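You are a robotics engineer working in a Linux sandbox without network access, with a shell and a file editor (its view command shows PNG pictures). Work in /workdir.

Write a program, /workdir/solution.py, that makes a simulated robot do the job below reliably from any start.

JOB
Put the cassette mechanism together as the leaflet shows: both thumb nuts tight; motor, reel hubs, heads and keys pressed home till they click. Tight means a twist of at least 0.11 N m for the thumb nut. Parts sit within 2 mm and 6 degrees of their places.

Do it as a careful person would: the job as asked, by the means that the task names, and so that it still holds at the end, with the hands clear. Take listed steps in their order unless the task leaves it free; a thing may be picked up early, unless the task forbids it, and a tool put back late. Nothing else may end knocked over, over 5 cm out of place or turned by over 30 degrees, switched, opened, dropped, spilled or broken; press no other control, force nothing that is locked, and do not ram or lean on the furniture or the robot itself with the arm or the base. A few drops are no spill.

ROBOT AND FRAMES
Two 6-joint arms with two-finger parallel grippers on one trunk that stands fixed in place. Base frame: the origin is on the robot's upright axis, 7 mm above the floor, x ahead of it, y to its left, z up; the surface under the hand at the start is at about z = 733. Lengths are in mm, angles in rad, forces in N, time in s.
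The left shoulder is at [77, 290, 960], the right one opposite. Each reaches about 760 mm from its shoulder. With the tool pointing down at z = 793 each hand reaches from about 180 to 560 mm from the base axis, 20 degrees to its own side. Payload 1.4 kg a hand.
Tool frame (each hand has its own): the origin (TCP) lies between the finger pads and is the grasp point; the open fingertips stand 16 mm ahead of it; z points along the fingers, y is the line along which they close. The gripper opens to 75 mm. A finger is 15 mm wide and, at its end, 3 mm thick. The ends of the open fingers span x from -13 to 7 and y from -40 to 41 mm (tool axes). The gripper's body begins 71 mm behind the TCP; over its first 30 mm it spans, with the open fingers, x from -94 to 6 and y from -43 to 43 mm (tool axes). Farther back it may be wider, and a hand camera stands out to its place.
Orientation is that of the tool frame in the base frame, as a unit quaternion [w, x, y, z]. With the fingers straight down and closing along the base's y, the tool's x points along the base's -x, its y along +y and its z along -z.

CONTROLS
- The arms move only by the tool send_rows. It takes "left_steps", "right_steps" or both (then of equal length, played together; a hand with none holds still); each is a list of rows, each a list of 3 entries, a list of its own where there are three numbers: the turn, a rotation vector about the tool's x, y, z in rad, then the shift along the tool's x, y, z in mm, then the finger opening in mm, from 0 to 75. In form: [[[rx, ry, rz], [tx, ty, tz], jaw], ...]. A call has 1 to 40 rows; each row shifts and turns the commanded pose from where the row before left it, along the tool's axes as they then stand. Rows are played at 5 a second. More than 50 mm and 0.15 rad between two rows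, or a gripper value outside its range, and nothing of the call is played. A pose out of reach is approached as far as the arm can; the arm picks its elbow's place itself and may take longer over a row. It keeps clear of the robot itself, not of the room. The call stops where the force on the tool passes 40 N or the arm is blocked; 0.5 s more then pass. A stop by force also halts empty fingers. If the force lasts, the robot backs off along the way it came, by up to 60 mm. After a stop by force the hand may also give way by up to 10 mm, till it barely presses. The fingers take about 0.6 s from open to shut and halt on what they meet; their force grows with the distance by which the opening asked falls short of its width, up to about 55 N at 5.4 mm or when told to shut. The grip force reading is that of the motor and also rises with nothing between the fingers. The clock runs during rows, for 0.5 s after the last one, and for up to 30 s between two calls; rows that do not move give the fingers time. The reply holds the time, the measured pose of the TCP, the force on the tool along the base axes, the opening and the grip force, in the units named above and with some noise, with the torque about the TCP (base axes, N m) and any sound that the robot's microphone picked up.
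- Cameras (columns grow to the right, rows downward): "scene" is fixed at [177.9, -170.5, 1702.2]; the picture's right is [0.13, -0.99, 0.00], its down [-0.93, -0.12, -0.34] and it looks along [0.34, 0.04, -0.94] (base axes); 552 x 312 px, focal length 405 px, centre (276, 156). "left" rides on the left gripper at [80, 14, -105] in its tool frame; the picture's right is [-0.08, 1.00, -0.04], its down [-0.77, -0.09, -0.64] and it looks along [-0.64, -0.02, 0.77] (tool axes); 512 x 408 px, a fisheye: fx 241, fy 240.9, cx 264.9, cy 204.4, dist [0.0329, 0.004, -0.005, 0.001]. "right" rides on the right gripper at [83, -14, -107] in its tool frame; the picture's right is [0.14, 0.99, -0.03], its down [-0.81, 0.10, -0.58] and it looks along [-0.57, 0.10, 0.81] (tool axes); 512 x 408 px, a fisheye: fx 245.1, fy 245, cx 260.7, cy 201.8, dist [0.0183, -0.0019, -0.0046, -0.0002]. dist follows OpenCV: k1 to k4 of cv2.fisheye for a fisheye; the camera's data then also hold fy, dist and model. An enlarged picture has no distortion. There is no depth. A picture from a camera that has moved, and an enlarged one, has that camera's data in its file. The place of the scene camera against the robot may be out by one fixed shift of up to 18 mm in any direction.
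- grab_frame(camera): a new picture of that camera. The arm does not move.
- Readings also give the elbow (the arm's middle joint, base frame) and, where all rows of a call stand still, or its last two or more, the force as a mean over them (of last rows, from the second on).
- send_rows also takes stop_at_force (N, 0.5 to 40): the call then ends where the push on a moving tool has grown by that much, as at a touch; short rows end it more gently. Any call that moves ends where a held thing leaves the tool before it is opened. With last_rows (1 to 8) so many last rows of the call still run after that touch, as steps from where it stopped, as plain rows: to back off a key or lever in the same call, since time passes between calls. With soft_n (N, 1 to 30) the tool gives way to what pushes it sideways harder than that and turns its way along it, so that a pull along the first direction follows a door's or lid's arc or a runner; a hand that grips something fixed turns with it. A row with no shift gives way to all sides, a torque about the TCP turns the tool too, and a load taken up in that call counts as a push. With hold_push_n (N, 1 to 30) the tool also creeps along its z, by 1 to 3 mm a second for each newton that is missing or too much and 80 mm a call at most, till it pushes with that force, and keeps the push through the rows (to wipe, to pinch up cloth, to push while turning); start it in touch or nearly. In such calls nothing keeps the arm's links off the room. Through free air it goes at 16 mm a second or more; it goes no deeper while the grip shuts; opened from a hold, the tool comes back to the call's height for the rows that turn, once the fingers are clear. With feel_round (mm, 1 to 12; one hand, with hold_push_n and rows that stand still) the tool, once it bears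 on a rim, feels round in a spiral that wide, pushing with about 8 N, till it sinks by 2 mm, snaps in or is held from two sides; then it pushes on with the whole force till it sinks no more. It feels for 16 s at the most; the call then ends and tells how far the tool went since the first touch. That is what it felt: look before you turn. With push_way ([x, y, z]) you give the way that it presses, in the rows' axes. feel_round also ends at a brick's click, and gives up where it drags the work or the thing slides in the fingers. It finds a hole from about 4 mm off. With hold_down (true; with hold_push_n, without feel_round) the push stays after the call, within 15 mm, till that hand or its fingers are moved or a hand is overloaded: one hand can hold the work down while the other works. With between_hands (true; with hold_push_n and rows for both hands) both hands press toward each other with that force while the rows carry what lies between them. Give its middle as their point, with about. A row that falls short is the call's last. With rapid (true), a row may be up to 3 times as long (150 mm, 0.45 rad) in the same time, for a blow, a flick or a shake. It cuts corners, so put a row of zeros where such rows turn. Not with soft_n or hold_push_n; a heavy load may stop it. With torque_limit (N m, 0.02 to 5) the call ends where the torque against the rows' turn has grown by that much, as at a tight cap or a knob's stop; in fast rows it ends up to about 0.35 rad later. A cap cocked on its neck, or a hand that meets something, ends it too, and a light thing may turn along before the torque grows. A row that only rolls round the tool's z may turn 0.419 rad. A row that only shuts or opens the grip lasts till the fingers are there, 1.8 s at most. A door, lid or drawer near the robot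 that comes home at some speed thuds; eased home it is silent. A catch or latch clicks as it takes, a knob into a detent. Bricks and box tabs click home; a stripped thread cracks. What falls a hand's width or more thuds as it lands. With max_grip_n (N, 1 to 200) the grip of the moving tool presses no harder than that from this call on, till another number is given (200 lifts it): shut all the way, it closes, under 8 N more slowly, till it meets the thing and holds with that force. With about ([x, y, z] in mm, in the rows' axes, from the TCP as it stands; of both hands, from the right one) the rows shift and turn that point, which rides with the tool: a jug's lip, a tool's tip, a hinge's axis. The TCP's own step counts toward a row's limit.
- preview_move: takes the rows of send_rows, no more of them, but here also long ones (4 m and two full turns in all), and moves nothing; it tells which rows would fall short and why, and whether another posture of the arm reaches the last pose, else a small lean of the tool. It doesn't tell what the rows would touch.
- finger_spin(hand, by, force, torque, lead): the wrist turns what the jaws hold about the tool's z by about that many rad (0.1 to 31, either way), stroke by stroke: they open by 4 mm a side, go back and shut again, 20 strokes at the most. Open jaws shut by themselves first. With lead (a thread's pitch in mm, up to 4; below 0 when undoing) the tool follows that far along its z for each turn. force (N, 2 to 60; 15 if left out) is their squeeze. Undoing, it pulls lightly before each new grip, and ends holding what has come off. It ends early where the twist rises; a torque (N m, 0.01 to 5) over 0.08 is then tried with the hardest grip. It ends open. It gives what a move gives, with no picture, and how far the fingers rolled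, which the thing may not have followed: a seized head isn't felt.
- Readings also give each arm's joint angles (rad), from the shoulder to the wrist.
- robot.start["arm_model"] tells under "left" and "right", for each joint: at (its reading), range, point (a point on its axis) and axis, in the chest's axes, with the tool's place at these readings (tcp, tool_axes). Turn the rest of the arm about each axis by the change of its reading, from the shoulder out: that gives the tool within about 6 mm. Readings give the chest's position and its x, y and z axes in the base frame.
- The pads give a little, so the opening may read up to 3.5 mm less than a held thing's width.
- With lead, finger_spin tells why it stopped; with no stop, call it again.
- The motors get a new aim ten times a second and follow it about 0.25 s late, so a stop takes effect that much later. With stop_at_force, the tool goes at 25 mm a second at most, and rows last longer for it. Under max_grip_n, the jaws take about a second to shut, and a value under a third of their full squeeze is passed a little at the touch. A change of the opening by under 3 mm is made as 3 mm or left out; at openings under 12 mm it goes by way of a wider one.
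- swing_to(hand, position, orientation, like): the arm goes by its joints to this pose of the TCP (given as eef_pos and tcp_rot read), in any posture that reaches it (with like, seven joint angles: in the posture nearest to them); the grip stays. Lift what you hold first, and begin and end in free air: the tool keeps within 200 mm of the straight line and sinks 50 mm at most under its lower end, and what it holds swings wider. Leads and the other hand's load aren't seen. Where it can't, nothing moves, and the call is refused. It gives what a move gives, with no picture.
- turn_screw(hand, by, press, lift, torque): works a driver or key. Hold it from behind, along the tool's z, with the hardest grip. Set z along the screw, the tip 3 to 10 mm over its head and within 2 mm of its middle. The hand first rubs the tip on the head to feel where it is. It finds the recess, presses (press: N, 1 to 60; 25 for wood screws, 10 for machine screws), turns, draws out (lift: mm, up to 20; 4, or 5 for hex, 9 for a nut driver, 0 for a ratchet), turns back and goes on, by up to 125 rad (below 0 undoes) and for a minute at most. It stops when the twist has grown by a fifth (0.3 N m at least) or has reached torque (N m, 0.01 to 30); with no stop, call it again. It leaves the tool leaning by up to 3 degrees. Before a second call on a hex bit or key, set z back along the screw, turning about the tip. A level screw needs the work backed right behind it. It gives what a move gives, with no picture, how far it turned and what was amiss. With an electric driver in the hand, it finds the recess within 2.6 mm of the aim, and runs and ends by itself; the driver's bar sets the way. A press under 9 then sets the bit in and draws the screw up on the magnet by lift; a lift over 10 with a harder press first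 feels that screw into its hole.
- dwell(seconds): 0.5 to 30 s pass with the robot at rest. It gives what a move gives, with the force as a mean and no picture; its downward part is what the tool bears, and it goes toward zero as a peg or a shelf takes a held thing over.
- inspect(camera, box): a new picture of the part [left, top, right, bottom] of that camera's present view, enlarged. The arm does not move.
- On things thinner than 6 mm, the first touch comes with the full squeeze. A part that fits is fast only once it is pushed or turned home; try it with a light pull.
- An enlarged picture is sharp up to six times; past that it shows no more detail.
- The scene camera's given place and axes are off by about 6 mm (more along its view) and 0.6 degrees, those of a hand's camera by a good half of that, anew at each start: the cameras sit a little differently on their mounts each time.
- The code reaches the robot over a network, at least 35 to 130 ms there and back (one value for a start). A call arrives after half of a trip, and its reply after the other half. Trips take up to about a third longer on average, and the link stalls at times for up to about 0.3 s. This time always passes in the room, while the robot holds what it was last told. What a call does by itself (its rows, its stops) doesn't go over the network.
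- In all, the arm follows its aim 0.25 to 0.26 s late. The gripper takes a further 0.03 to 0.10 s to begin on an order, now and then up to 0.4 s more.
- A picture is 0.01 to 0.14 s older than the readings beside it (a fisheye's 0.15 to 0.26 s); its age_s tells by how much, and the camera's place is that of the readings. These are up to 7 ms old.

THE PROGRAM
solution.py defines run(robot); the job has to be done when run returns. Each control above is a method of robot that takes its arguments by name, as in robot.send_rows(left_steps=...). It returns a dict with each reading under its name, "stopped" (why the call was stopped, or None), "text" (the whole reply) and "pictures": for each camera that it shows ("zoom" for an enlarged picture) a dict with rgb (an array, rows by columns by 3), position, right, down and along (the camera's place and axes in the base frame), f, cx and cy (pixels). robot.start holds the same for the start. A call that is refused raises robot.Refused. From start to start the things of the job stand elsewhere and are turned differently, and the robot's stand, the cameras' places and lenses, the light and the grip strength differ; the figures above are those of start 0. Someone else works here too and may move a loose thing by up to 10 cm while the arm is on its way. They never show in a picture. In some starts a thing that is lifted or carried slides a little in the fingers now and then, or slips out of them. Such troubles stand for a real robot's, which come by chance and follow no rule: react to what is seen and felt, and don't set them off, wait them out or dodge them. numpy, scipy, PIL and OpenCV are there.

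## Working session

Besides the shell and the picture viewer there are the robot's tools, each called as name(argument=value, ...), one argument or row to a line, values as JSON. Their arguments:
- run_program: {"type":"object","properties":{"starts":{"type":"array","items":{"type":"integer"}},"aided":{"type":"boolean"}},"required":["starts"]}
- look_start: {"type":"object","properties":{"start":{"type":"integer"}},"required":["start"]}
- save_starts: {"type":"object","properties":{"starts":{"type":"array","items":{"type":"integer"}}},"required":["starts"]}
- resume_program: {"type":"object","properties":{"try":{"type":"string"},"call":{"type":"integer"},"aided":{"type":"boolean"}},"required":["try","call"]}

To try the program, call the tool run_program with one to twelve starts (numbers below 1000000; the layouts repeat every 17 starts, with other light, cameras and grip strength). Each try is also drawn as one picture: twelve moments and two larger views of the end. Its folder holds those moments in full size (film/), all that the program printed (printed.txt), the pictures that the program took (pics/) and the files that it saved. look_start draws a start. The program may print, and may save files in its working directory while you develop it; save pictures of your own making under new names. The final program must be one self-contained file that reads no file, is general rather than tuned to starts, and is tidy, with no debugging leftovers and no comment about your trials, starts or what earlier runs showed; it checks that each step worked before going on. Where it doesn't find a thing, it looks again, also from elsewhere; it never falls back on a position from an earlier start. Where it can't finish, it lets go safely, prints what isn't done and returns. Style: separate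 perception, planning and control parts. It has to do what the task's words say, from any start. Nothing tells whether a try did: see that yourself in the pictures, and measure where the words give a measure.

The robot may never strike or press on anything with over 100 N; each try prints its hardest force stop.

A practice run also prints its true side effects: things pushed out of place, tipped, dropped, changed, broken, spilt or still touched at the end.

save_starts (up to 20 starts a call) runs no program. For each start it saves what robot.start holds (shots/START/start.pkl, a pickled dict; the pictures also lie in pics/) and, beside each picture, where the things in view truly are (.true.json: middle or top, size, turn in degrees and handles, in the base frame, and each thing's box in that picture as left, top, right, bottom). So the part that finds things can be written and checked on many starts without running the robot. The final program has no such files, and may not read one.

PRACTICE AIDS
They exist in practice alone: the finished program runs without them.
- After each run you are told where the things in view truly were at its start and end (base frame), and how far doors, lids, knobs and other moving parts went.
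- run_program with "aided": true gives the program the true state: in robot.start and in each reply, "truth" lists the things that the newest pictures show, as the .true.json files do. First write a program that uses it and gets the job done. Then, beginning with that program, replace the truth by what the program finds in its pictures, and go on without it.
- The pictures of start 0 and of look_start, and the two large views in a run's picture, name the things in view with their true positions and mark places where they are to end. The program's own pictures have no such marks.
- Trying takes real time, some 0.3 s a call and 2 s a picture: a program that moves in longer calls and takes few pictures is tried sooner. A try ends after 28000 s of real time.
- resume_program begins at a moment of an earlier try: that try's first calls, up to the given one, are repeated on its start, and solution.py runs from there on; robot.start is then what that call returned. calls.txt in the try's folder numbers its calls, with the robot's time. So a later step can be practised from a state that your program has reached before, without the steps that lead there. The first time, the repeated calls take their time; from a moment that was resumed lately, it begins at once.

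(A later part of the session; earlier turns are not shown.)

```bash
cd /workdir && cat src/s10*.py src/s15*.py src/s20*.py
```

```text
import copy
import itertools
from collections import Counter, namedtuple

import cv2
import numpy as np
from scipy.optimize import least_squares
from scipy.spatial import cKDTree
from scipy.spatial.transform import Rotation

# =====================================================================================
# GEOMETRY
# =====================================================================================

EX, EY, EZ = np.eye(3)
DEG = np.pi / 180


def unit(v):
    v = np.asarray(v, float)
    return v / (np.linalg.norm(v, axis=-1, keepdims=True) + 1e-12)


def rot(vector):
    """Rotation matrix of a rotation vector."""
    return cv2.Rodrigues(np.asarray(vector, float))[0]


def rotvec(matrix):
    return Rotation.from_matrix(matrix[..., :3, :3]).as_rotvec()


def pose(rotation=None, position=(0, 0, 0)):
    out = np.eye(4)
    if rotation is not None:
        out[:3, :3] = rotation
    out[:3, 3] = position
    return out


def shift(x, y=None, z=None):
    return pose(None, x if y is None else (x, y, z))


def turn(vector, about=(0, 0, 0)):
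    """The motion that turns by a rotation vector about a point."""
    rotation = rot(vector)
    return pose(rotation, about - rotation @ np.asarray(about, float))


def inv(frame):
    return pose(frame[:3, :3].T, -frame[:3, :3].T @ frame[:3, 3])


def apply(frame, points):
    return np.asarray(points, float) @ frame[:3, :3].T + frame[:3, 3]


def nudge(frame, step):
    """The frame after a step [turn, shift] along its own axes."""
    return frame @ pose(rot(step[:3]), step[3:6])


def step_between(frame, other):
    """The step [turn, shift], along the axes of frame, that leads to other."""
    change = inv(frame) @ other
    return np.r_[rotvec(change), change[:3, 3]]


def angle_between(a, b):
    return np.arccos(np.clip(np.dot(unit(a), unit(b)), -1, 1))


def swing(a, b):
    """The shortest rotation vector that takes direction a to direction b."""
    axis = np.cross(a, b)
    if np.linalg.norm(axis) < 1e-9:
        axis = np.cross(a, EX if abs(unit(a)[0]) < 0.9 else EY)
    return unit(axis) * angle_between(a, b)


def wrap(angle):
    return (angle + np.pi) % (2 * np.pi) - np.pi


def heading(vector):
    return np.arctan2(vector[1], vector[0])


# =====================================================================================
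# KINEMATICS. Joints: azimuth, three pitches, wrist swing, roll; the same for both arms.
# =====================================================================================

SIDES = {"left": 1, "right": -1}
ARM_BASE = {hand: np.array([60.0, 300.0 * side, 960.0]) for hand, side in SIDES.items()}
JOINT_AXES = (2, 1, 1, 1, 0, 2)
LINKS = np.array([[20, 0, 0], [0, 0, 264], [-60, 0, 245], [0, 0, 73.8], [0, 0, 0], [44, 0, 166.5]])
JOINT_LOW = np.array([-1.9, -1.2, 0.42, -1.5, -1.45, -2.02])
JOINT_HIGH = np.array([1.9, 2.0, 2.95, 1.5, 1.45, 2.02])
TOOL_DOWN = np.diag([-1.0, 1.0, -1.0])


def link_frames(hand, joints):
    """The frames at the far ends of the six links (the last is the tool's), for any array of postures."""
    joints = np.asarray(joints, float)
    frame, frames = shift(ARM_BASE[hand]), []
    for k, axis in enumerate(JOINT_AXES):
        a, b = (axis + 1) % 3, (axis + 2) % 3
        step = np.tile(np.eye(4), joints.shape[:-1] + (1, 1))
        step[..., a, a] = step[..., b, b] = np.cos(joints[..., k])
        step[..., b, a] = np.sin(joints[..., k])
        step[..., a, b] = -step[..., b, a]
        step[..., :3, 3] = step[..., :3, :3] @ LINKS[k]
        frame = frame @ step
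        frames.append(frame)
    return frames


def forward(hand, joints):
    return link_frames(hand, joints)[-1]


def backward(hand, tools):
    """Joints for any array of tool frames; out of reach, the elbow comes out below its range."""
    rotation = tools[..., :3, :3]
    wrist = tools[..., :3, 3] - rotation @ LINKS[5] - ARM_BASE[hand]
    azimuth = np.arctan2(wrist[..., 1], wrist[..., 0])
    cos, sin = np.cos(azimuth)[..., None], np.sin(azimuth)[..., None]
    outward = cos * rotation[..., 0, :] + sin * rotation[..., 1, :]
    sideways = cos * rotation[..., 1, :] - sin * rotation[..., 0, :]
    pitch = np.arctan2(outward[..., 2], rotation[..., 2, 2]) % (2 * np.pi)
    out = np.hypot(wrist[..., 0], wrist[..., 1]) - LINKS[0, 0] - LINKS[3, 2] * np.sin(pitch)
    up = wrist[..., 2] - LINKS[3, 2] * np.cos(pitch)
    upper, lower = np.linalg.norm(LINKS[1:3], axis=1)
    stretch = (out ** 2 + up ** 2 - upper ** 2 - lower ** 2) / (2 * upper * lower)
    bend = np.arccos(np.clip(stretch, -1, 1))
    shoulder = np.arctan2(out, up) - np.arctan2(lower * np.sin(bend), upper + lower * np.cos(bend))
    elbow = bend - np.arctan2(LINKS[2, 0], LINKS[2, 2]) - np.maximum(stretch - 1, 0)
    return np.stack([azimuth, shoulder, elbow, pitch - shoulder - elbow,
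                     -np.arcsin(np.clip(sideways[..., 2], -1, 1)),
                     np.arctan2(sideways[..., 0], sideways[..., 1])], -1)


def jacobian(hand, joints, point):
    """The turn and shift (base axes) of a point that rides on the tool, for each joint's turn."""
    frames = link_frames(hand, joints)
    pivots = np.array([ARM_BASE[hand]] + [frame[:3, 3] for frame in frames[:5]])
    axes = np.array([frame[:3, axis] for frame, axis in zip(frames, JOINT_AXES)])
    return np.c_[axes, np.cross(axes, point - pivots)].T


def joint_room(joints):
    """How far (rad) the tightest joint is from the end of its range; below 0 beyond it."""
    return np.minimum(joints - JOINT_LOW, JOINT_HIGH - joints).min(-1)


# =====================================================================================
# SHAPES: things as unions of convex solids
# =====================================================================================

# Two rings of corners, joined by side faces. style: "sharp", "smooth" (side edges show only
# as an outline), "print" (a flat mark) or "hidden" (hides what is behind it, has no edges).
Solid = namedtuple("Solid", "low high colour style")


def circle(radius, sides=32, at=(0, 0), phase=0.0):
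    angles = phase + np.arange(sides) * 2 * np.pi / sides
    return np.c_[np.cos(angles), np.sin(angles)] * radius + at


def oblong(length, width, at=(0, 0), corner=0.0):
    signs = np.array([[1, 1], [-1, 1], [-1, -1], [1, -1]])
    middles = signs * (length / 2 - corner, width / 2 - corner) + at
    if not corner:
        return middles
    return np.vstack([circle(corner, 16, m, k * np.pi / 2)[:5] for k, m in enumerate(middles)])


def loft(outline, bottom, top, colour, upper=None, style="sharp"):
    upper = outline if upper is None else upper
    ones = np.ones(len(outline))
    return Solid(np.c_[outline, bottom * ones], np.c_[upper, top * ones], colour, style)


def drum(radius, bottom, top, colour, at=(0, 0), upper=None, sides=32):
    upper = radius if upper is None else upper
    return loft(circle(radius, sides, at), bottom, top, colour, circle(upper, sides, at), "smooth")


def mark(outline, height, colour):
    return loft(np.asarray(outline, float), height - 0.02, height + 0.02, colour, style="print")


def moved(solid, frame):
    return solid._replace(low=apply(frame, solid.low), high=apply(frame, solid.high))


def underside(outline, height, colour):
    return moved(mark(outline, -height, colour), turn(np.pi * EX))


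class Model:
    """A thing's solids, prepared for drawing, for tests of sight and for fitting its edges."""

    def __init__(self, solids, spacing=1.0):
        self.solids, self.scale = solids, 1.0  # the solids themselves stay at full size
        self.corners = np.vstack([np.vstack([s.low, s.high]) for s in solids])
        self.faces, owners, edges, base = [], [], [], 0
        for number, solid in enumerate(solids):
            n, first = len(solid.low), len(self.faces)
            low, high = base + np.arange(n), base + n + np.arange(n)
            for i in range(n):
                j = (i + 1) % n
                self.faces.append([low[i], low[j], high[j], high[i]])
                if solid.style == "print":
                    edges.append((high[i], high[j], first + n + 1, first + n + 1, 1, number))
                elif solid.style != "hidden":
                    edges.append((low[i], low[j], first + i, first + n, 1, number))
                    edges.append((high[i], high[j], first + i, first + n + 1, 1, number))
                    edges.append((low[j], high[j], first + i, first + j, solid.style == "sharp", number))
            self.faces += [list(low[::-1]), list(high)]
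            owners += [number] * (n + 2)
            base += 2 * n
        self.owner = np.array(owners)
        self.first_face = np.searchsorted(self.owner, np.arange(len(solids)))
        rings = [self.corners[face] for face in self.faces]
        self.face_middle = np.array([ring.mean(0) for ring in rings])
        self.normals = unit([np.cross(ring, np.roll(ring, -1, 0)).sum(0) for ring in rings])
        self.offsets = (self.normals * self.face_middle).sum(1)
        self.middle = (self.corners.min(0) + self.corners.max(0)) / 2
        self.radius = np.linalg.norm(self.corners - self.middle, axis=1).max()
        self._sample_edges(np.array(edges, int).reshape(-1, 6), spacing)

    def _sample_edges(self, edges, spacing):
        """Spread points along the edges; drop those buried in, or flush with, another solid."""
        lengths = np.linalg.norm(self.corners[edges[:, 1]] - self.corners[edges[:, 0]], axis=1)
        counts = np.maximum(1, np.round(lengths / spacing)).astype(int)
        share = np.concatenate([(np.arange(n) + 0.5) / n for n in counts] + [[]])
        lengths, edges = np.repeat(lengths / counts, counts), np.repeat(edges, counts, 0)
        start, end = self.corners[edges[:, 0]], self.corners[edges[:, 1]]
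        points = start + share[:, None] * (end - start)
        one, other = self.normals[edges[:, 2]], self.normals[edges[:, 3]]
        printed = edges[:, 2] == edges[:, 3]
        cosine = (one * other).sum(1, keepdims=True)
        over_one = self.contains(points + 0.06 * (one - unit(other - cosine * one)))
        over_other = self.contains(points + 0.06 * (other - unit(one - cosine * other)))
        beyond = self.contains(points + 0.06 * (one + other))
        keep = printed | ~(over_one | over_other) | ((over_one ^ over_other) & beyond)
        edges[over_one & ~printed, 2] = edges[over_one & ~printed, 3]
        edges[over_other & ~printed, 3] = edges[over_other & ~printed, 2]
        self.edges, self.share, self.lengths = edges[keep], share[keep], lengths[keep]
        self.points, self.tangents = points[keep], unit(end - start)[keep]

    def contains(self, points):
        outside = points @ self.normals.T > self.offsets
        inside = ~np.logical_or.reduceat(outside, self.first_face, axis=1)
        return inside[:, [s.style != "print" for s in self.solids]].any(1)

    def scaled(self, factor):
        twin = copy.copy(self)
        for name in ("scale", "corners", "face_middle", "offsets", "middle", "radius", "points", "lengths"):
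            setattr(twin, name, getattr(self, name) * factor)
        return twin

    def keeping(self, chosen):
        """The model with only these of its edge points."""
        twin = copy.copy(self)
        for name in ("edges", "share", "lengths", "points", "tangents"):
            setattr(twin, name, getattr(self, name)[chosen])
        return twin

    def hides(self, eye, points, margin=0.0):
        """Which points the solids, grown by margin, hide from the eye (all in the model's frame)."""
        rays = (points - eye).astype(np.float32)
        rate = rays @ self.normals.T.astype(np.float32)
        room = (self.offsets + margin - self.normals @ eye).astype(np.float32)
        rate[rate == 0] = 1e-9
        crossing = room / rate
        enter = np.maximum.reduceat(np.where(rate < 0, crossing, 0), self.first_face, axis=1)
        leave = np.minimum.reduceat(np.where(rate > 0, crossing, 1), self.first_face, axis=1)
        return (enter < leave).any(1)

    def visible_edges(self, eye, most=None):
        """Numbers of the edge points that an eye (in the model's frame) sees."""
        facing = self.normals @ eye > self.offsets
        one, other = facing[self.edges[:, 2]], facing[self.edges[:, 3]]
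        chosen = np.flatnonzero((one != other) | (one & (self.edges[:, 4] == 1)))
        if most and len(chosen) > most:
            chosen = chosen[np.argsort(chosen * 0.6180339887 % 1)[:most]]
        return chosen[~self.hides(eye, self.points[chosen], -0.04)]
```

```bash
cd /workdir && cat src/s30*.py
```

```text
# =====================================================================================
# THE THINGS OF THE JOB, at full size. Chassis axes: x right, y to the back, z up, from the
# plate's top between the reel spindles. A part's origin is the middle of the face it sits on.
# =====================================================================================

SPINDLES = [(-21.25, 0), (21.25, 0)]
POSTS = [(-56, 8), (50, 16)]
CAM_PIN, IDLER_PIN, FLYWHEEL_PIN, ROLLER_PIN = (-42.05, -26.5), (48.3, -9.9), (80.05, -30.45), (30, -52)
MOTOR_RING = (91.75, 19.8)
HEAD_SLOTS = [(-30, -52), (0, -52)]
KEY_STEMS = [(-46 + 28 * k, -86) for k in range(4)]
CHASSIS_MIDDLE, CHASSIS_SIZE = np.array([19.9, -28.8, 0]), np.array([192, 140.5])
BOARD_MIDDLE, BOARD_SIZE = np.array([19.5, -57.5]), np.array([715, 301])
BOARD_TOP, TABLE_TOP, TABLE_FRONT = -8, -17, -258
LEAFLET_SIZE, LEAFLET_LEAN = np.array([420, 303]), 60 * DEG
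DRAWN_KEYS = [(121 + 13.45 * k, 18.5) for k in range(4)]


def pin(at, bottom, top, radius=2.0, colour="steel"):
    return [drum(radius, bottom, top - 1.6, colour, at, sides=16),
            drum(radius, top - 1.6, top, colour, at, radius - 1, sides=16)]


def blade(at, bottom, top, colour):
    return [loft(oblong(7.9, 2.8, at), bottom, top - 1.5, colour),
            loft(oblong(7.9, 2.8, at), top - 1.5, top, colour, oblong(7.4, 1.4, at))]


def chassis_solids():
    solids = [loft(oblong(*CHASSIS_SIZE, CHASSIS_MIDDLE[:2]), -5.4, -0.5, "black"),
              loft(oblong(84.2, 19.3, (0, -52.5), 2.4), 0, 8.1, "steel", style="smooth"),
              drum(17.6, 0, 7, "black", MOTOR_RING, sides=48), mark(circle(15.4, 48, MOTOR_RING), 7, "black")]
    solids += [mark(oblong(8.4, 3.2, at), 8.1, "black") for at in HEAD_SLOTS]
    for at in KEY_STEMS:
        solids += [loft(oblong(14, 14, at), 0, 3, "steel")] + blade(at, 3, 11.45, "steel")
    for at in SPINDLES:
        solids += pin(at, 0, 27.3)
    for at in (CAM_PIN, IDLER_PIN, FLYWHEEL_PIN):
        solids += pin(at, 0, 13.6)
    for at in POSTS:
        solids += [loft(circle(4.55, 6, at, np.pi / 6), 0, 14.75, "brass")] + pin(at, 14.75, 25.9, 2.35, "brass")
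    return solids + pin(ROLLER_PIN, 8.1, 20.3)


def board_solids():
    solids = [loft(oblong(*BOARD_SIZE, BOARD_MIDDLE), TABLE_TOP, BOARD_TOP, "green"),
              loft(oblong(32, 90, (-210, -148)), BOARD_TOP, 2, "wood")]
    for signs in itertools.product((1, -1), repeat=2):
        for size, at in (((16.3, 8.5), (85.85, 74.55)), ((8.5, 16.3), (100.26, 60.05))):
            solids.append(loft(oblong(*size, CHASSIS_MIDDLE[:2] + np.multiply(at, signs)), BOARD_TOP, -1.9, "wood"))
    for at in ((184.6, -30), (244.2, -30)):
        solids += [loft(oblong(16.3, 16.3, at, 2.4), BOARD_TOP, -1, "wood", style="smooth")]
    for at in ((-299, 27), (-227, 28), (-150, 28), (-289, -48), (-224, -48)):
        solids += pin(at, BOARD_TOP, -2.5, 1.8)
    return solids


def leaflet_solids():
    """The sheet and its drawings of the chassis. Axes: x right from the middle of its foot, y up the sheet."""
    drawing = np.array([[-183, 250.3], [-199.1, 207.4], [-121, 189.3], [-106.9, 235.7]])
    drawings = [drawing + (101.75 * k, 0) for k in range(4)] + [drawing + (203.2, -170.3)]
    sheet = oblong(*LEAFLET_SIZE, (0, LEAFLET_SIZE[1] / 2))
    return [mark(shape, 0, "black") for shape in [sheet, *drawings]] + top_view_solids()[:1]


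def top_view_solids():
    """The leaflet's last drawing, which shows the keys from above."""
    return [mark(oblong(92.7, 66.8, (152.65, 46.1)), 0, "black")] + [mark(oblong(10.7, 9.7, at), 0, "white") for at in DRAWN_KEYS]


def toothed(count, root, tip, bottom, top, colour):
    tooth = loft(np.array([[tip, -0.5], [tip, 0.5], [root - 0.3, 1], [root - 0.3, -1]]), bottom, top, colour)
    return [drum(root, bottom, top, colour, sides=2 * count)] + [
        moved(tooth, turn(2 * np.pi * k / count * EZ)) for k in range(count)]


def boss(bottom, colour):
    return [drum(5.5, bottom, 13.1, colour), mark(circle(2.2, 24), 13.1, "hole"), underside(circle(3.1, 24), 0, "hole")]


def gear_solids(count, colour, plain):
    radius = count / 2
    disc = [drum(radius + 0.55, 0, 3.5, colour)] if plain else toothed(count, radius + 0.1, radius + 1, 0, 3.5, colour)
    return disc + boss(3.5, colour)


def flywheel_solids():
    return [drum(27, 0, 6, "steel", sides=64)] + boss(6, "steel")


def deck_solids():
    holes = [circle(4.44, 24, at) for at in SPINDLES] + [circle(2.9, 24, at) for at in POSTS]
    return [loft(oblong(130, 58, (-3, -5), 4), 0, 2, "steel", style="smooth"),
            loft(oblong(25.6, 4.8, (0, 21.5)), 2, 10, "steel"),
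            mark(oblong(14, 20, (0, -1)), 2, "orange")] + [mark(hole, 2, "hole") for hole in holes]


def nut_solids(plain):
    knurl = [drum(9.6, 3.2, 12, "brass")] if plain else toothed(20, 9.1, 10, 3.2, 12, "brass")
    return knurl + [drum(5, 0, 3.2, "brass"), mark(circle(2.74, 24), 12, "hole"), underside(circle(3.4, 24), 0, "hole")]


def motor_solids():
    return [drum(15, 0, 22.2, "can", sides=48), drum(15, 22.2, 23.4, "can", upper=14, sides=48),
            mark(circle(13, 48), 23.4, "orange"), drum(4.5, 23.4, 25.8, "brass", upper=3.25),
            drum(3.25, 25.8, 28.4, "brass", upper=4.55)]


def hub_solids(plain):
    spline = loft(oblong(10.95, 1.87), 2, 11, "black", style="smooth")
    splines = [] if plain else [moved(spline, turn(k * np.pi / 3 * EZ)) for k in range(3)]
    return [drum(8.5, 0, 2, "black"), drum(5.1 if plain else 4.63, 2, 11, "black"), drum(4.63, 11, 12.8, "black"),
            drum(4.63, 12.8, 15, "black", upper=3), underside(circle(2.2, 24), 0, "hole")] + splines


def roller_solids():
    rings = [(circle(3.72, 24), "brass"), (circle(2.88, 24), "hole")]
    return [drum(7, 0, 11, "black")] + [f(ring, z, colour) for ring, colour in rings for f, z in ((mark, 11), (underside, 0))]


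def head_solids(width, colour):
    face = np.array([[-2, -6], [2, -6], [2, 3], [1, 5.3], [0, 6], [-1, 5.3], [-2, 3]]) * (width / 4, 1)
    return [loft(face, 0, 12, colour), mark(oblong(3.1, 4.1, (0, 3.3)), 12, "black"),
            loft(oblong(8, 3.05), -5.08, 0, "brass"), loft(oblong(6.2, 1.2), -6, -5.08, "brass", oblong(8, 3.05))]


def arrow(back, tip, width):
    return [[tip, 0], [back, width / 2], [back, -width / 2]]


def key_solids(colour, signs, ink="white"):
    return [loft(oblong(22, 20, corner=1.5), 0, 9, colour, style="smooth"), loft(oblong(22, 20), 9, 12.8, colour),
            loft(oblong(22, 20), 12.8, 14, colour, oblong(19.6, 17.6))] + [mark(sign, 14, ink) for sign in signs]


# The fingers close along an axis of the part, on opposite faces of a box (a flat one for a drum).
# With flanged, the part widens under the box, so that they have to stay above its foot.
Grip = namedtuple("Grip", "axis middle size flanged", defaults=[False])


class Kind:
    """A sort of part. repeats: how often its looks repeat in one turn (0: always). stands: the
    directions, in its own axes, that may point down when it is set down; rests: others that may when it
    has fallen; lean: by how many degrees it may be let go askew and still fall onto the face meant."""

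    def __init__(self, name, scale, solids, grips, repeats=0, plain=None, stands=(-EZ,), rests=(), lean=20):
        self.name, self.repeats, self.lean = name, repeats, lean
        self.round, self.colour = repeats not in (1, 2), solids[0].colour
        self.model = Model(solids, 0.6).scaled(scale)
        self.plain = Model(plain, 0.6).scaled(scale) if plain else self.model
        self.large = self.model.radius > 40
        self.grips = [g._replace(middle=np.multiply(g.middle, scale), size=np.multiply(g.size, scale)) for g in grips]
        self.stands, self.rests = unit(stands), unit([*stands, *rests])
        count = 24 if self.round else repeats
        self.twins = np.array([turn(2 * np.pi * k / count * EZ) for k in range(count)])

    def resting(self, down, yaw, ground):
        """Its frame when it lies that way up, with its middle over a point of the ground."""
        frame = pose(rot(yaw * EZ) @ rot(swing(down, -EZ)), ground) @ shift(-self.model.middle)
        return shift(0, 0, ground[2] - self.foot(frame)) @ frame

    def foot(self, frame):
        return apply(frame, self.plain.corners)[:, 2].min()


def catalogue(scale):
    def ends(width, height):
        return Grip(2, (0, 0, height / 2), (width, width, height))

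    def gear(name, count, colour):
        grips = [Grip(1, (0, 0, 8.25), (0, 11, 9.5), True), Grip(1, (0, 0, 1.7), (0, count + 1.4, 3.4))]
        return Kind(name, scale, gear_solids(count, colour, False), grips, count, gear_solids(count, colour, True),
                    rests=[EZ, (9.5, 0, count / 2 - 4.8)], lean=50)

    def head(name, width, colour):
        grips = [Grip(0, (0, -1.5, 6), (width, 9, 12)), Grip(1, (0, 0, 6), (0, 12, 12)), Grip(2, (0, 0, 3), (6, 1, 18))]
        return Kind(name, scale, head_solids(width, colour), grips, 1, stands=[EX, -EX, -EY], rests=[EZ, EY])

    def key(name, repeats, *looks):
        grips = [Grip(0, (0, 0, 6.4), (22, 17, 12.8)), Grip(1, (0, 0, 6.4), (19, 20, 12.8))]
        return Kind(name, scale, key_solids(*looks), grips, repeats, stands=[-EZ, EX, -EX, EY, -EY], rests=[EZ])

    kinds = [
        gear("reel gear", 34, "white"), gear("idler gear", 18, "blue"), gear("cam gear", 28, "yellow"),
        Kind("motor", scale, motor_solids(), [Grip(1, (0, 0, 15), (0, 30, 14))], rests=[EX], lean=30),
        Kind("flywheel", scale, flywheel_solids(),
             [Grip(1, (0, 0, 9.5), (0, 11, 7), True), Grip(1, (0, 0, 3), (0, 54, 6))], rests=[EZ, (7, 0, 21.5)], lean=50),
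        Kind("deck plate", scale, deck_solids(), [Grip(k, (0, 21.5, 6), (25.6, 4.8, 8), True) for k in (0, 1)], 1, lean=0),
        Kind("thumb nut", scale, nut_solids(False), [Grip(1, (0, 0, 7.6), (0, 19.3, 8.8)), ends(7, 12)], 20, nut_solids(True),
             stands=[-EZ, EX], rests=[EZ]),
        Kind("reel hub", scale, hub_solids(False), [Grip(1, (0, 0, 7.3), (0, 10.3, 10.6), True), ends(4.5, 15)], 6,
             hub_solids(True), stands=[-EZ, (10.7, 0, 3.1)], lean=30),
        head("erase head", 10, "maroon"), head("play head", 15, "steel"),
        Kind("pinch roller", scale, roller_solids(), [Grip(1, (0, 0, 5.5), (0, 14, 11)), ends(10, 11)],
             stands=[-EZ, EX], lean=30),
        key("record key", 2, "red", [circle(4.03, 24)]), key("play key", 1, "green", [arrow(-3.68, 4.59, 9.28)]),
        key("wind key", 1, "steel", [arrow(-6.05, 0, 8.15), arrow(0, 6.05, 8.15)]),
        key("stop key", 2, "white", [oblong(7, 7)], "black")]
    return {kind.name: kind for kind in kinds}


# Where a part goes. entry: the height of its foot when it first meets the seat; slack: how far off
# it may be there and still be guided in; hold: "loose", "click" or "thread".
Seat = namedtuple("Seat", "kind place entry slack hold")


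def seats(key_order, scale):
    """The places of all parts, in the leaflet's order."""
    rows = [("reel gear", at, 0, 27.3, 1.9, "loose") for at in SPINDLES]
    rows += [("idler gear", IDLER_PIN, 0, 13.6, 1.9, "loose"), ("cam gear", CAM_PIN, 0, 13.6, 1.9, "loose"),
             ("motor", MOTOR_RING, 0, 7, 1.2, "click"), ("flywheel", FLYWHEEL_PIN, 0, 13.6, 1.9, "loose"),
             ("deck plate", (0, 0), 14.75, 25.9, 1.5, "loose")]
    rows += [("thumb nut", at, 16.75, 25.9, 1.9, "thread") for at in POSTS]
    rows += [("reel hub", at, 17, 27.3, 1.5, "click") for at in SPINDLES]
    rows += [(name, at, 8.1, 14.1, 1.0, "click") for name, at in zip(("erase head", "play head"), HEAD_SLOTS)]
    rows += [("pinch roller", ROLLER_PIN, 8.1, 20.3, 1.9, "loose")]
    rows += [(name, at, 3.75, 11.45, 1.4, "click") for name, at in zip(key_order, KEY_STEMS)][::-1]
    return [Seat(name, np.r_[at, foot] * scale, entry * scale, slack, hold) for name, at, foot, entry, slack, hold in rows]


# A finger's sections in the tool's frame: z, x of the back edge, and y of the inner and outer faces.
FINGER = np.array([[15.2, -7.2, -0.08, 3.0], [-11.3, -29.1, 0.72, 7.73], [-38.8, -54.7, 2.6, 19.24]])
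FINGER_FRONT = 6.5


def finger_model(opening):
    solids = []
    for side in (1, -1):
        rings = [(np.array([[FINGER_FRONT, inner], [FINGER_FRONT, outer - 0.6], [FINGER_FRONT - 0.6, outer],
                            [back, outer], [back, inner]]) + (0, opening / 2))[::side] * (1, side)
                 for _, back, inner, outer in FINGER]
        solids += [loft(rings[k + 1], FINGER[k + 1, 0], FINGER[k, 0], "black", rings[k], "smooth") for k in (0, 1)]
    model = Model(solids, 0.7)
    return model.keeping((np.abs(model.tangents[:, 2]) > 0.1) | (model.points[:, 2] > 14))


class Part:
    """One part, where it was last seen. seat: what it has been put on or in, or None while it is loose;
    fast: whether it has clicked or is tight."""

    def __init__(self, kind, frame, likeness):
        self.kind, self.frame, self.likeness = kind, frame, likeness
        self.seat, self.fast = None, False

    @property
    def sure(self):
        return self.likeness > 0.57

    @property
    def middle(self):
        return apply(self.frame, self.kind.model.middle)


class Bench:
    """What is known of the work: the board with the chassis, the leaflet and the parts."""

    def __init__(self, frame, scale, leaflet=None):
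        self.frame, self.scale, self.leaflet = frame, scale, leaflet
        self.chassis = Model(chassis_solids(), 1.2).scaled(scale)
        self.board = Model(board_solids(), 3).scaled(scale)
        self.board_top, self.table_top = frame[2, 3] + scale * np.array([BOARD_TOP, TABLE_TOP])
        self.kinds = catalogue(scale)
        self.parts = []

    def slide(self, seen, share):
        """Take the board, with all on it, to have slid a share of the way to where the chassis was seen."""
        step = step_between(self.frame, seen) * (0, 0, share, share, share, 0)
        motion = nudge(self.frame, step) @ inv(self.frame)
        for part in self.parts:
            if self.beyond_board(part.middle) < 0:
                part.frame = motion @ part.frame
        self.frame = motion @ self.frame

    def beyond_board(self, points):
        """How far the points lie outside the board's outline (below 0: inside)."""
        local = apply(inv(self.frame), points)[..., :2] - BOARD_MIDDLE * self.scale
        return (np.abs(local) - BOARD_SIZE * self.scale / 2).max(-1)

    def on_table(self, points):
        return apply(inv(self.frame), points)[..., 1] > TABLE_FRONT * self.scale

    def on_chassis(self, points):
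        return (np.abs(apply(inv(self.frame), points) / self.scale - CHASSIS_MIDDLE)[..., :2] < CHASSIS_SIZE / 2).all(-1)

    def floors(self, point, radius):
        """The heights of the broad surfaces that lie within radius of a point."""
        middle = apply(inv(self.frame), point)[:2]
        ring = np.vstack([circle(share * radius, 8, middle) for share in (0.2, 1)]) / self.scale
        tops = np.full(len(ring), float(TABLE_TOP))
        for solid in self.board.solids[:2] + self.chassis.solids[:1]:
            tops[((ring > solid.high.min(0)[:2]) & (ring < solid.high.max(0)[:2])).all(1)] = solid.high[0, 2]
        return self.frame[2, 3] + self.scale * np.unique(tops)

    def things(self, without=None, sure=False):
        """Model and frame of everything on the bench, but for one part or the chassis."""
        return [(model, self.frame) for model in (self.board, self.chassis) if model is not without] + [
            (part.kind.plain, part.frame) for part in self.parts if part is not without and part.sure >= sure]
```

```bash
cd /workdir && cat src/s40*.py src/s45*.py
```

```text
# =====================================================================================
# PERCEPTION: fitting models to pictures
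# =====================================================================================

Fit = namedtuple("Fit", "frame support count error information scale")


class View:
    """An undistorted picture, with the camera's frame (x right, y down, z along)."""

    def __init__(self, picture, frame):
        self.rgb = picture["rgb"]
        self.focal = picture["f"]
        self.centre = np.array([picture["cx"], picture["cy"]]) - 0.5
        self.size = np.array(self.rgb.shape[1::-1])
        self.frame = frame
        self.screens = []  # (model, frame, margin) of what may stand before the thing looked at
        self._slopes = {}

    @property
    def eye(self):
        return self.frame[:3, 3]

    def project(self, points):
        local = (np.asarray(points, float) - self.eye) @ self.frame[:3, :3]
        return local[..., :2] / np.maximum(local[..., 2:], 1e-3) * self.focal + self.centre

    def rays(self, pixels):
        flat = (np.asarray(pixels, float) - self.centre) / self.focal
        return np.concatenate([flat, np.ones_like(flat[..., :1])], -1) @ self.frame[:3, :3].T

    def on_level(self, pixels, height):
        rays = self.rays(pixels)
        return self.eye + rays * (height - self.eye[2]) / np.minimum(rays[..., 2:], -1e-3)

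    def shows(self, pixels, border=3):
        return ((pixels > border) & (pixels < self.size - 1 - border)).all(-1)

    def shows_well(self, points):
        """Which points are seen from near and from above, well inside the picture and clear of the fingers."""
        rays, pixels = points - self.eye, self.project(points)
        column, row = np.clip(pixels, 0, self.size - 1).astype(int).T
        return ((np.linalg.norm(rays, axis=1) < 400) & (unit(rays)[:, 2] < -0.5) & self.shows(pixels, 28)
                & (grown(self.covered(self.screens), 14)[row, column] == 0))

    def pixels_per_mm(self, point):
        return self.focal / max((point - self.eye) @ self.frame[:3, 2], 1.0)

    def among(self, things, point, radius):
        """The same view, screened by those solids of the things that may hide something near a point."""
        twin = copy.copy(self)
        twin.screens = list(self.screens)
        spot, reach = self.project(point), radius * self.pixels_per_mm(point)
        for model, frame in things:
            near = [solid._replace(style="hidden") for solid, hull in zip(model.solids, self.hulls(model, frame))
                    if solid.style != "print" and cv2.pointPolygonTest(hull, tuple(spot), True) > -1.3 * reach]
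            if near:
                twin.screens.append((Model(near).scaled(model.scale), frame, 0.0))
        return twin

    def hulls(self, model, frame):
        """The outlines of a model's solids in the picture."""
        pixels = np.clip(self.project(apply(frame, model.corners)), -1e5, 1e5).round().astype(np.int32)
        return [cv2.convexHull(own) for own in np.split(pixels, np.cumsum([2 * len(s.low) for s in model.solids])[:-1])]

    def covered(self, things):
        """A mask of the pixels that the things cover."""
        mask = np.zeros(self.rgb.shape[:2], np.uint8)
        for model, frame, *_ in things:
            for hull in self.hulls(model, frame):
                cv2.fillConvexPoly(mask, hull, 1)
        return mask

    def dotted(self, pixels):
        """A mask with a dot at each of these pixels."""
        mask = np.zeros(self.rgb.shape[:2], np.uint8)
        mask[tuple(pixels.round().astype(int).T[::-1])] = 1
        return mask

    def screened(self, points):
        hidden = np.zeros(len(points), bool)
        sight = unit(points - self.eye)
        for model, frame, margin in self.screens:
            middle = apply(frame, model.middle) - self.eye
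            near = ~hidden & (middle @ middle - (sight @ middle) ** 2 < (model.radius + margin) ** 2)
            if near.any():
                back = inv(frame)
                hidden[near] = model.hides(apply(back, self.eye), apply(back, points[near]), margin)
        return hidden

    def slopes(self, blur):
        """Colour gradients along x and y, with dark tones stretched, and their noise level."""
        if blur not in self._slopes:
            tones = cv2.GaussianBlur(18 * np.sqrt(self.rgb.astype(np.float32) + 12), (0, 0), blur)
            across = cv2.Sobel(tones, cv2.CV_32F, 1, 0, scale=blur / 8)
            down = cv2.Sobel(tones, cv2.CV_32F, 0, 1, scale=blur / 8)
            noise = np.median(np.linalg.norm(across[::5, ::5], axis=2))
            self._slopes[blur] = across, down, max(noise, 0.25)
        return self._slopes[blur]

    def edge_profiles(self, pixels, normals, steps, blur):
        """Strength, in noise levels, of edges that run square to the normals, at steps along them."""
        across, down, noise = self.slopes(blur)
        at = (pixels[:, None] + normals[:, None] * steps[:, None]).astype(np.float32)
        gx, gy = (cv2.remap(g, at[..., 0], at[..., 1], cv2.INTER_LINEAR) for g in (across, down))
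        nx, ny = normals.astype(np.float32).T[:, :, None, None]
        square = ((gx * nx + gy * ny) ** 2).sum(2)
        askew = ((gy * nx - gx * ny) ** 2).sum(2)
        return np.sqrt(square) * (square / (square + askew + 1e-9)) ** 2 / noise


def grown(mask, radius):
    return cv2.dilate(mask, cv2.getStructuringElement(cv2.MORPH_ELLIPSE, (2 * round(radius) + 1,) * 2))


def outline(view, model, frame, most=None):
    """Visible edge points of a model: their numbers, pixels, picture normals and lengths (px)."""
    chosen = model.visible_edges(apply(inv(frame), view.eye), most)
    points = apply(frame, model.points[chosen])
    pixels = view.project(points)
    keep = view.shows(pixels)
    keep[keep] = ~view.screened(points[keep])
    chosen, points, pixels = chosen[keep], points[keep], pixels[keep]
    run = (view.project(points + 0.01 * model.tangents[chosen] @ frame[:3, :3].T) - pixels) * 100
    return chosen, pixels, unit(run)[:, ::-1] * (1, -1), np.linalg.norm(run, axis=1) * model.lengths[chosen]


def nearest_edges(view, pixels, normals, reach):
    """Offset along each normal to the likeliest edge within reach, and the belief in it (0..1)."""
    blur = 0.9 if reach < 7 else 1.6
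    steps = np.linspace(-reach - 1, reach + 1, 2 * int(min(reach + 4, 30)) + 1)
    profile = view.edge_profiles(pixels, normals, steps, blur)
    before, here, after = profile[:, :-2], profile[:, 1:-1], profile[:, 2:]
    belief = here ** 2 / (here ** 2 + 16) * ((here >= before) & (here > after) & (here > 2))
    best = (belief * here ** 0.15 * np.exp(-1.5 * (steps[1:-1] / reach) ** 2)).argmax(1)
    pick = np.arange(len(pixels)), best
    bend = np.minimum(before[pick] - 2 * here[pick] + after[pick], -1e-6)
    return steps[best + 1] + 0.5 * (before[pick] - after[pick]) / bend * (steps[1] - steps[0]), belief[pick]


def stiffness(turns, shifts, frame=np.eye(4)):
    """Information matrix of a guessed frame that is good to so many rad and mm along the axes it is given in."""
    change = np.kron(np.eye(2), frame[:3, :3])
    return change.T / np.r_[np.broadcast_to(turns, 3), np.broadcast_to(shifts, 3)] ** 2 @ change


def edge_equations(view, model, frame, reach, most):
    """For each edge point: how a step [turn, shift, growth] moves it, its offset, belief and weight."""
    chosen, pixels, normals, lengths = outline(view, model, frame, most)
    if len(chosen) < 3:
        return np.zeros((0, 7)), np.zeros(0), np.zeros(0), np.zeros(0)
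    offsets, belief = nearest_edges(view, pixels, normals, reach)
    relative = inv(view.frame) @ frame
    own = model.points[chosen]
    local = apply(relative, own)
    pull = np.c_[normals, -(normals * local[:, :2]).sum(1) / local[:, 2]] * (view.focal / local[:, 2:])
    pull = pull @ relative[:3, :3]
    rows = np.c_[np.cross(own, pull), pull, (own * pull).sum(1)]
    return rows, np.where(belief > 0, offsets, 0), belief, np.minimum(lengths / 4, 1)


def fit(views, model, frame, prior, reaches=(8, 5, 3, 2, 2), anchor=None, most=700, resize=False):
    """Pull a model's edges onto those of the views; prior ties the pose to the anchor."""
    anchor = frame if anchor is None else anchor
    tie = np.zeros((7, 7))
    tie[:6, :6], tie[6, 6] = prior, 1e2 if resize else 1e14
    scale, result = 1.0, Fit(frame, 0.0, 0, 9.0, prior, 1.0)
    for reach in reaches:
        sized = model.scaled(scale) if resize else model
        rows, offsets, belief, size = (np.concatenate(column) for column in zip(
            *[edge_equations(view, sized, frame, reach, most) for view in views]))
        if len(rows) < 12:
            return result._replace(support=0.0)
        back = np.r_[step_between(frame, anchor), 0]
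        step = np.zeros(7)
        for width in np.array([0.8, 0.5, 0.3, 0.25]) * reach:
            weight = belief * size / (1 + ((offsets - rows @ step) / width) ** 2) ** 2 / (0.4 * reach) ** 2
            information = (rows.T * weight) @ rows + tie
            step = np.linalg.solve(information, (rows.T * weight) @ offsets + tie @ back)
        frame, scale = nudge(frame, step), scale * (1 + step[6])
        left = offsets - rows @ step
        agree = belief * size * np.exp(-0.5 * (left / 1.2) ** 2)
        result = Fit(frame, agree.sum() / size.sum(), agree.sum(),
                     np.sqrt((agree * left ** 2).sum() / (agree.sum() + 1e-9)), information[:6, :6], scale)
    return result


class EdgeMap:
    """Coarse maps of edges by direction around a point, for trying many poses quickly.
    Poses are shifted on their level, or else across the view."""

    DIRECTIONS, SIZE = 12, 192

    def __init__(self, view, point, cell, level=True):
        self.view, self.level = view, level
        self.pitch = max(1.0, cell * view.pixels_per_mm(point))
        self.corner = view.project(point) - self.pitch * self.SIZE / 2
        across, down, noise = view.slopes(0.9 if self.pitch < 2.5 else 1.6)
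        xx, xy, yy = (across * across).sum(2), (across * down).sum(2), (down * down).sum(2)
        strength = (xx + yy) / (xx + yy + 30 * noise ** 2)
        grow = np.ones((int(self.pitch * 1.5) | 1,) * 2, np.uint8)
        grid = np.c_[np.eye(2) * self.pitch, self.corner]
        maps = []
        for angle in np.arange(self.DIRECTIONS) * np.pi / self.DIRECTIONS:
            c, s = float(np.cos(angle)), float(np.sin(angle))
            share = (c * c * xx + 2 * c * s * xy + s * s * yy) / (xx + yy + 1e-6)
            coarse = cv2.warpAffine(cv2.dilate(strength * cv2.pow(share, 6), grow), grid, (self.SIZE,) * 2,
                                    flags=cv2.WARP_INVERSE_MAP | cv2.INTER_LINEAR)
            maps.append(cv2.GaussianBlur(coarse, (0, 0), 0.8))
        self.maps = np.array(maps)
        self.maps -= 0.5 * self.maps.mean(0)

    def place(self, model, frame, span):
        """The best shift of a model by up to span cells: (score, shifted frame)."""
        _, pixels, normals, lengths = outline(self.view, model, frame, 260)
        cells = np.round((pixels - self.corner) / self.pitch).astype(int) - span
        usable = ((cells >= 0) & (cells < self.SIZE - 2 * span)).all(1)
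        if usable.sum() < 15:
            return -1.0, frame
        direction = np.round(heading(normals.T) / np.pi * self.DIRECTIONS).astype(int) % self.DIRECTIONS
        windows = np.lib.stride_tricks.sliding_window_view(self.maps, (2 * span + 1,) * 2, (1, 2))
        in_sight = len(pixels) / len(model.visible_edges(apply(inv(frame), self.view.eye), 260))
        weights = (min(1, 2 * in_sight) * lengths[usable] / lengths.sum()).astype(np.float32)
        scores = np.tensordot(weights, windows[direction[usable], cells[usable, 1], cells[usable, 0]], 1)
        row, column = np.unravel_index(scores.argmax(), scores.shape)
        middle = apply(frame, model.middle)
        aim = self.view.project(middle) + self.pitch * np.array([column - span, row - span])
        ray, normal = self.view.rays(aim), EZ if self.level else middle - self.view.eye
        target = self.view.eye + ray * ((middle - self.view.eye) @ normal) / (ray @ normal)
        return scores.max(), shift(target - middle) @ frame

    def best(self, model, frames, span, count):
        placed = sorted((self.place(model, frame, span) for frame in frames), key=lambda p: -p[0])
        return placed[:count]


# =====================================================================================
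# PERCEPTION: where the hands truly are
# =====================================================================================

# What the motors tell of an arm: its joints, and the side (-1..1) of its play that each lies on.
Posture = namedtuple("Posture", "joints play")
Sighting = namedtuple("Sighting", "hand posture seen")  # seen: the chassis, at unit scale, from the camera


def gravity_torques(hand, joints):
    """Rough torques (N m) of the arm's own weight on its joints."""
    frames = link_frames(hand, joints)
    pivots = [ARM_BASE[hand]] + [frame[..., :3, 3] for frame in frames[:5]]
    middles = [(a + b) / 2 for a, b in zip(pivots, pivots[1:])] + [(frames[5] @ (-40, 0, -105, 1))[..., :3]]
    weights = 0.00981 * np.array([0, 1.5, 1.0, 0.45, 0.4, 0.7])
    torques = []
    for k, axis in enumerate(JOINT_AXES):
        lever = sum(w * (middle - pivots[k]) for w, middle in zip(weights[k:], middles[k:]))
        torques.append(lever[..., 0] * frames[k][..., 1, axis] - lever[..., 1] * frames[k][..., 0, axis])
    return np.stack(torques, -1)


def base_alignment():
    """The step of an arm's base that best makes up for joint offsets and sag over the workspace."""
    by_base, by_joints = [], []
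    for place in itertools.product((210, 370), (-130, 130), (-160, -40)):
        tool = pose(TOOL_DOWN, ARM_BASE["left"] + place)
        joints = backward("left", tool)
        moves = jacobian("left", joints, tool[:3, 3])[3:]
        by_base.append(np.c_[np.cross(np.eye(3), place).T, np.eye(3)])
        by_joints.append(np.c_[moves, moves * gravity_torques("left", joints)])
    return -np.linalg.pinv(np.vstack(by_base)) @ np.vstack(by_joints)


class Calibration:
    """The arms' errors, the cameras' seats, and the chassis' place and scale, from sightings of it."""

    # Rows: joint offsets, sag for each N m, play (degrees); steps of the camera and the base (degrees, mm).
    UNITS = np.array([[DEG] * 6] * 3 + [[DEG] * 3 + [1] * 3] * 2)
    USUAL = UNITS * [[0] * 6, [0, 0.06, 0.04, 0.5, 1.1, 0], [-0.12, -0.03, 0, -0.01, -0.03, -0.05], [0] * 6, [0] * 6]
    SPREAD = UNITS * [[1, 0.7, 0.7, 2.5, 2.5, 3.5], [1e-3, 0.05, 0.08, 0.4, 0.4, 0.1],
                      [0.04, 0.02, 0.02, 0.02, 0.02, 0.02], [0.25] * 3 + [4] * 3, [0.4] * 3 + [2.5] * 3]

    def __init__(self, mounts):
        self.given_mounts = mounts
        self.errors = {hand: self.USUAL.copy() for hand in SIDES}
        self.alignment = base_alignment()
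        self.chassis, self.scale = np.eye(4), 0.96
        self.sightings = []
        self.finger_fits = []  # (hand, the tool from the camera, root of the information)

    def mount(self, hand):
        """The camera's frame in the tool's."""
        return nudge(self.given_mounts[hand], self.errors[hand][3])

    def _base(self, hand):
        step = self.alignment @ self.errors[hand][:2].ravel() + self.errors[hand][4]
        return shift(step[3:]) @ turn(step[:3], ARM_BASE[hand])

    def _true_joints(self, hand, posture):
        offsets, sag, play = self.errors[hand][:3]
        return posture.joints + offsets + sag * gravity_torques(hand, posture.joints) + play * posture.play

    def tool(self, hand, posture):
        return self._base(hand) @ forward(hand, self._true_joints(hand, posture))

    def motor_joints(self, hand, tools, play=0.0):
        """What the motors read when the tool truly is at these frames."""
        wanted = joints = backward(hand, inv(self._base(hand)) @ tools)
        for _ in range(2):
            joints = joints + wanted - self._true_joints(hand, Posture(joints, play))
        return joints

    def add(self, hand, posture, seen):
        self.sightings.append(Sighting(hand, posture, pose(seen[:3, :3], seen[:3, 3] / self.scale)))

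    def solve(self):
        stacks = {}
        for hand in SIDES:
            own = [s for s in self.sightings if s.hand == hand]
            if own:
                stacks[hand] = (Posture(*np.swapaxes([s.posture for s in own], 0, 1)), np.array([s.seen for s in own]))

        def misfit(x):
            self.chassis, self.scale = pose(rot(x[3] * DEG * EZ), x[:3]), x[4] / 100
            self.errors = dict(zip(SIDES, self.USUAL + self.SPREAD * x[5:].reshape(2, 5, 6)))
            terms = [x[5:], [(self.scale - 0.96) / 0.05], 1e-3 * (x - start)[:4]]
            for hand, (postures, seen) in stacks.items():
                seen = seen.copy()
                seen[:, :3, 3] *= self.scale
                off = shift(-CHASSIS_MIDDLE) @ inv(self.chassis) @ self.tool(hand, postures) @ self.mount(hand)
                off = off @ seen @ shift(CHASSIS_MIDDLE)
                doubt = 0.3 + np.linalg.norm(seen[:, :3, 3], axis=1, keepdims=True) / 1000
                scaled = np.c_[rotvec(off) / 0.007 / doubt, off[:, :3, 3] / doubt].ravel()
                terms.append(scaled / (1 + (scaled / 3) ** 2) ** 0.3)
            for hand, seen, root in self.finger_fits:
                terms.append(root @ step_between(seen, inv(self.mount(hand))))
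            return np.concatenate(terms)

        start = np.r_[self.chassis[:3, 3], heading(self.chassis[:3, 0]) / DEG, self.scale * 100,
                      np.ravel([(self.errors[hand] - self.USUAL) / self.SPREAD for hand in SIDES])]
        misfit(least_squares(misfit, start, method="lm", ftol=1e-4, x_scale=1.0).x)
```

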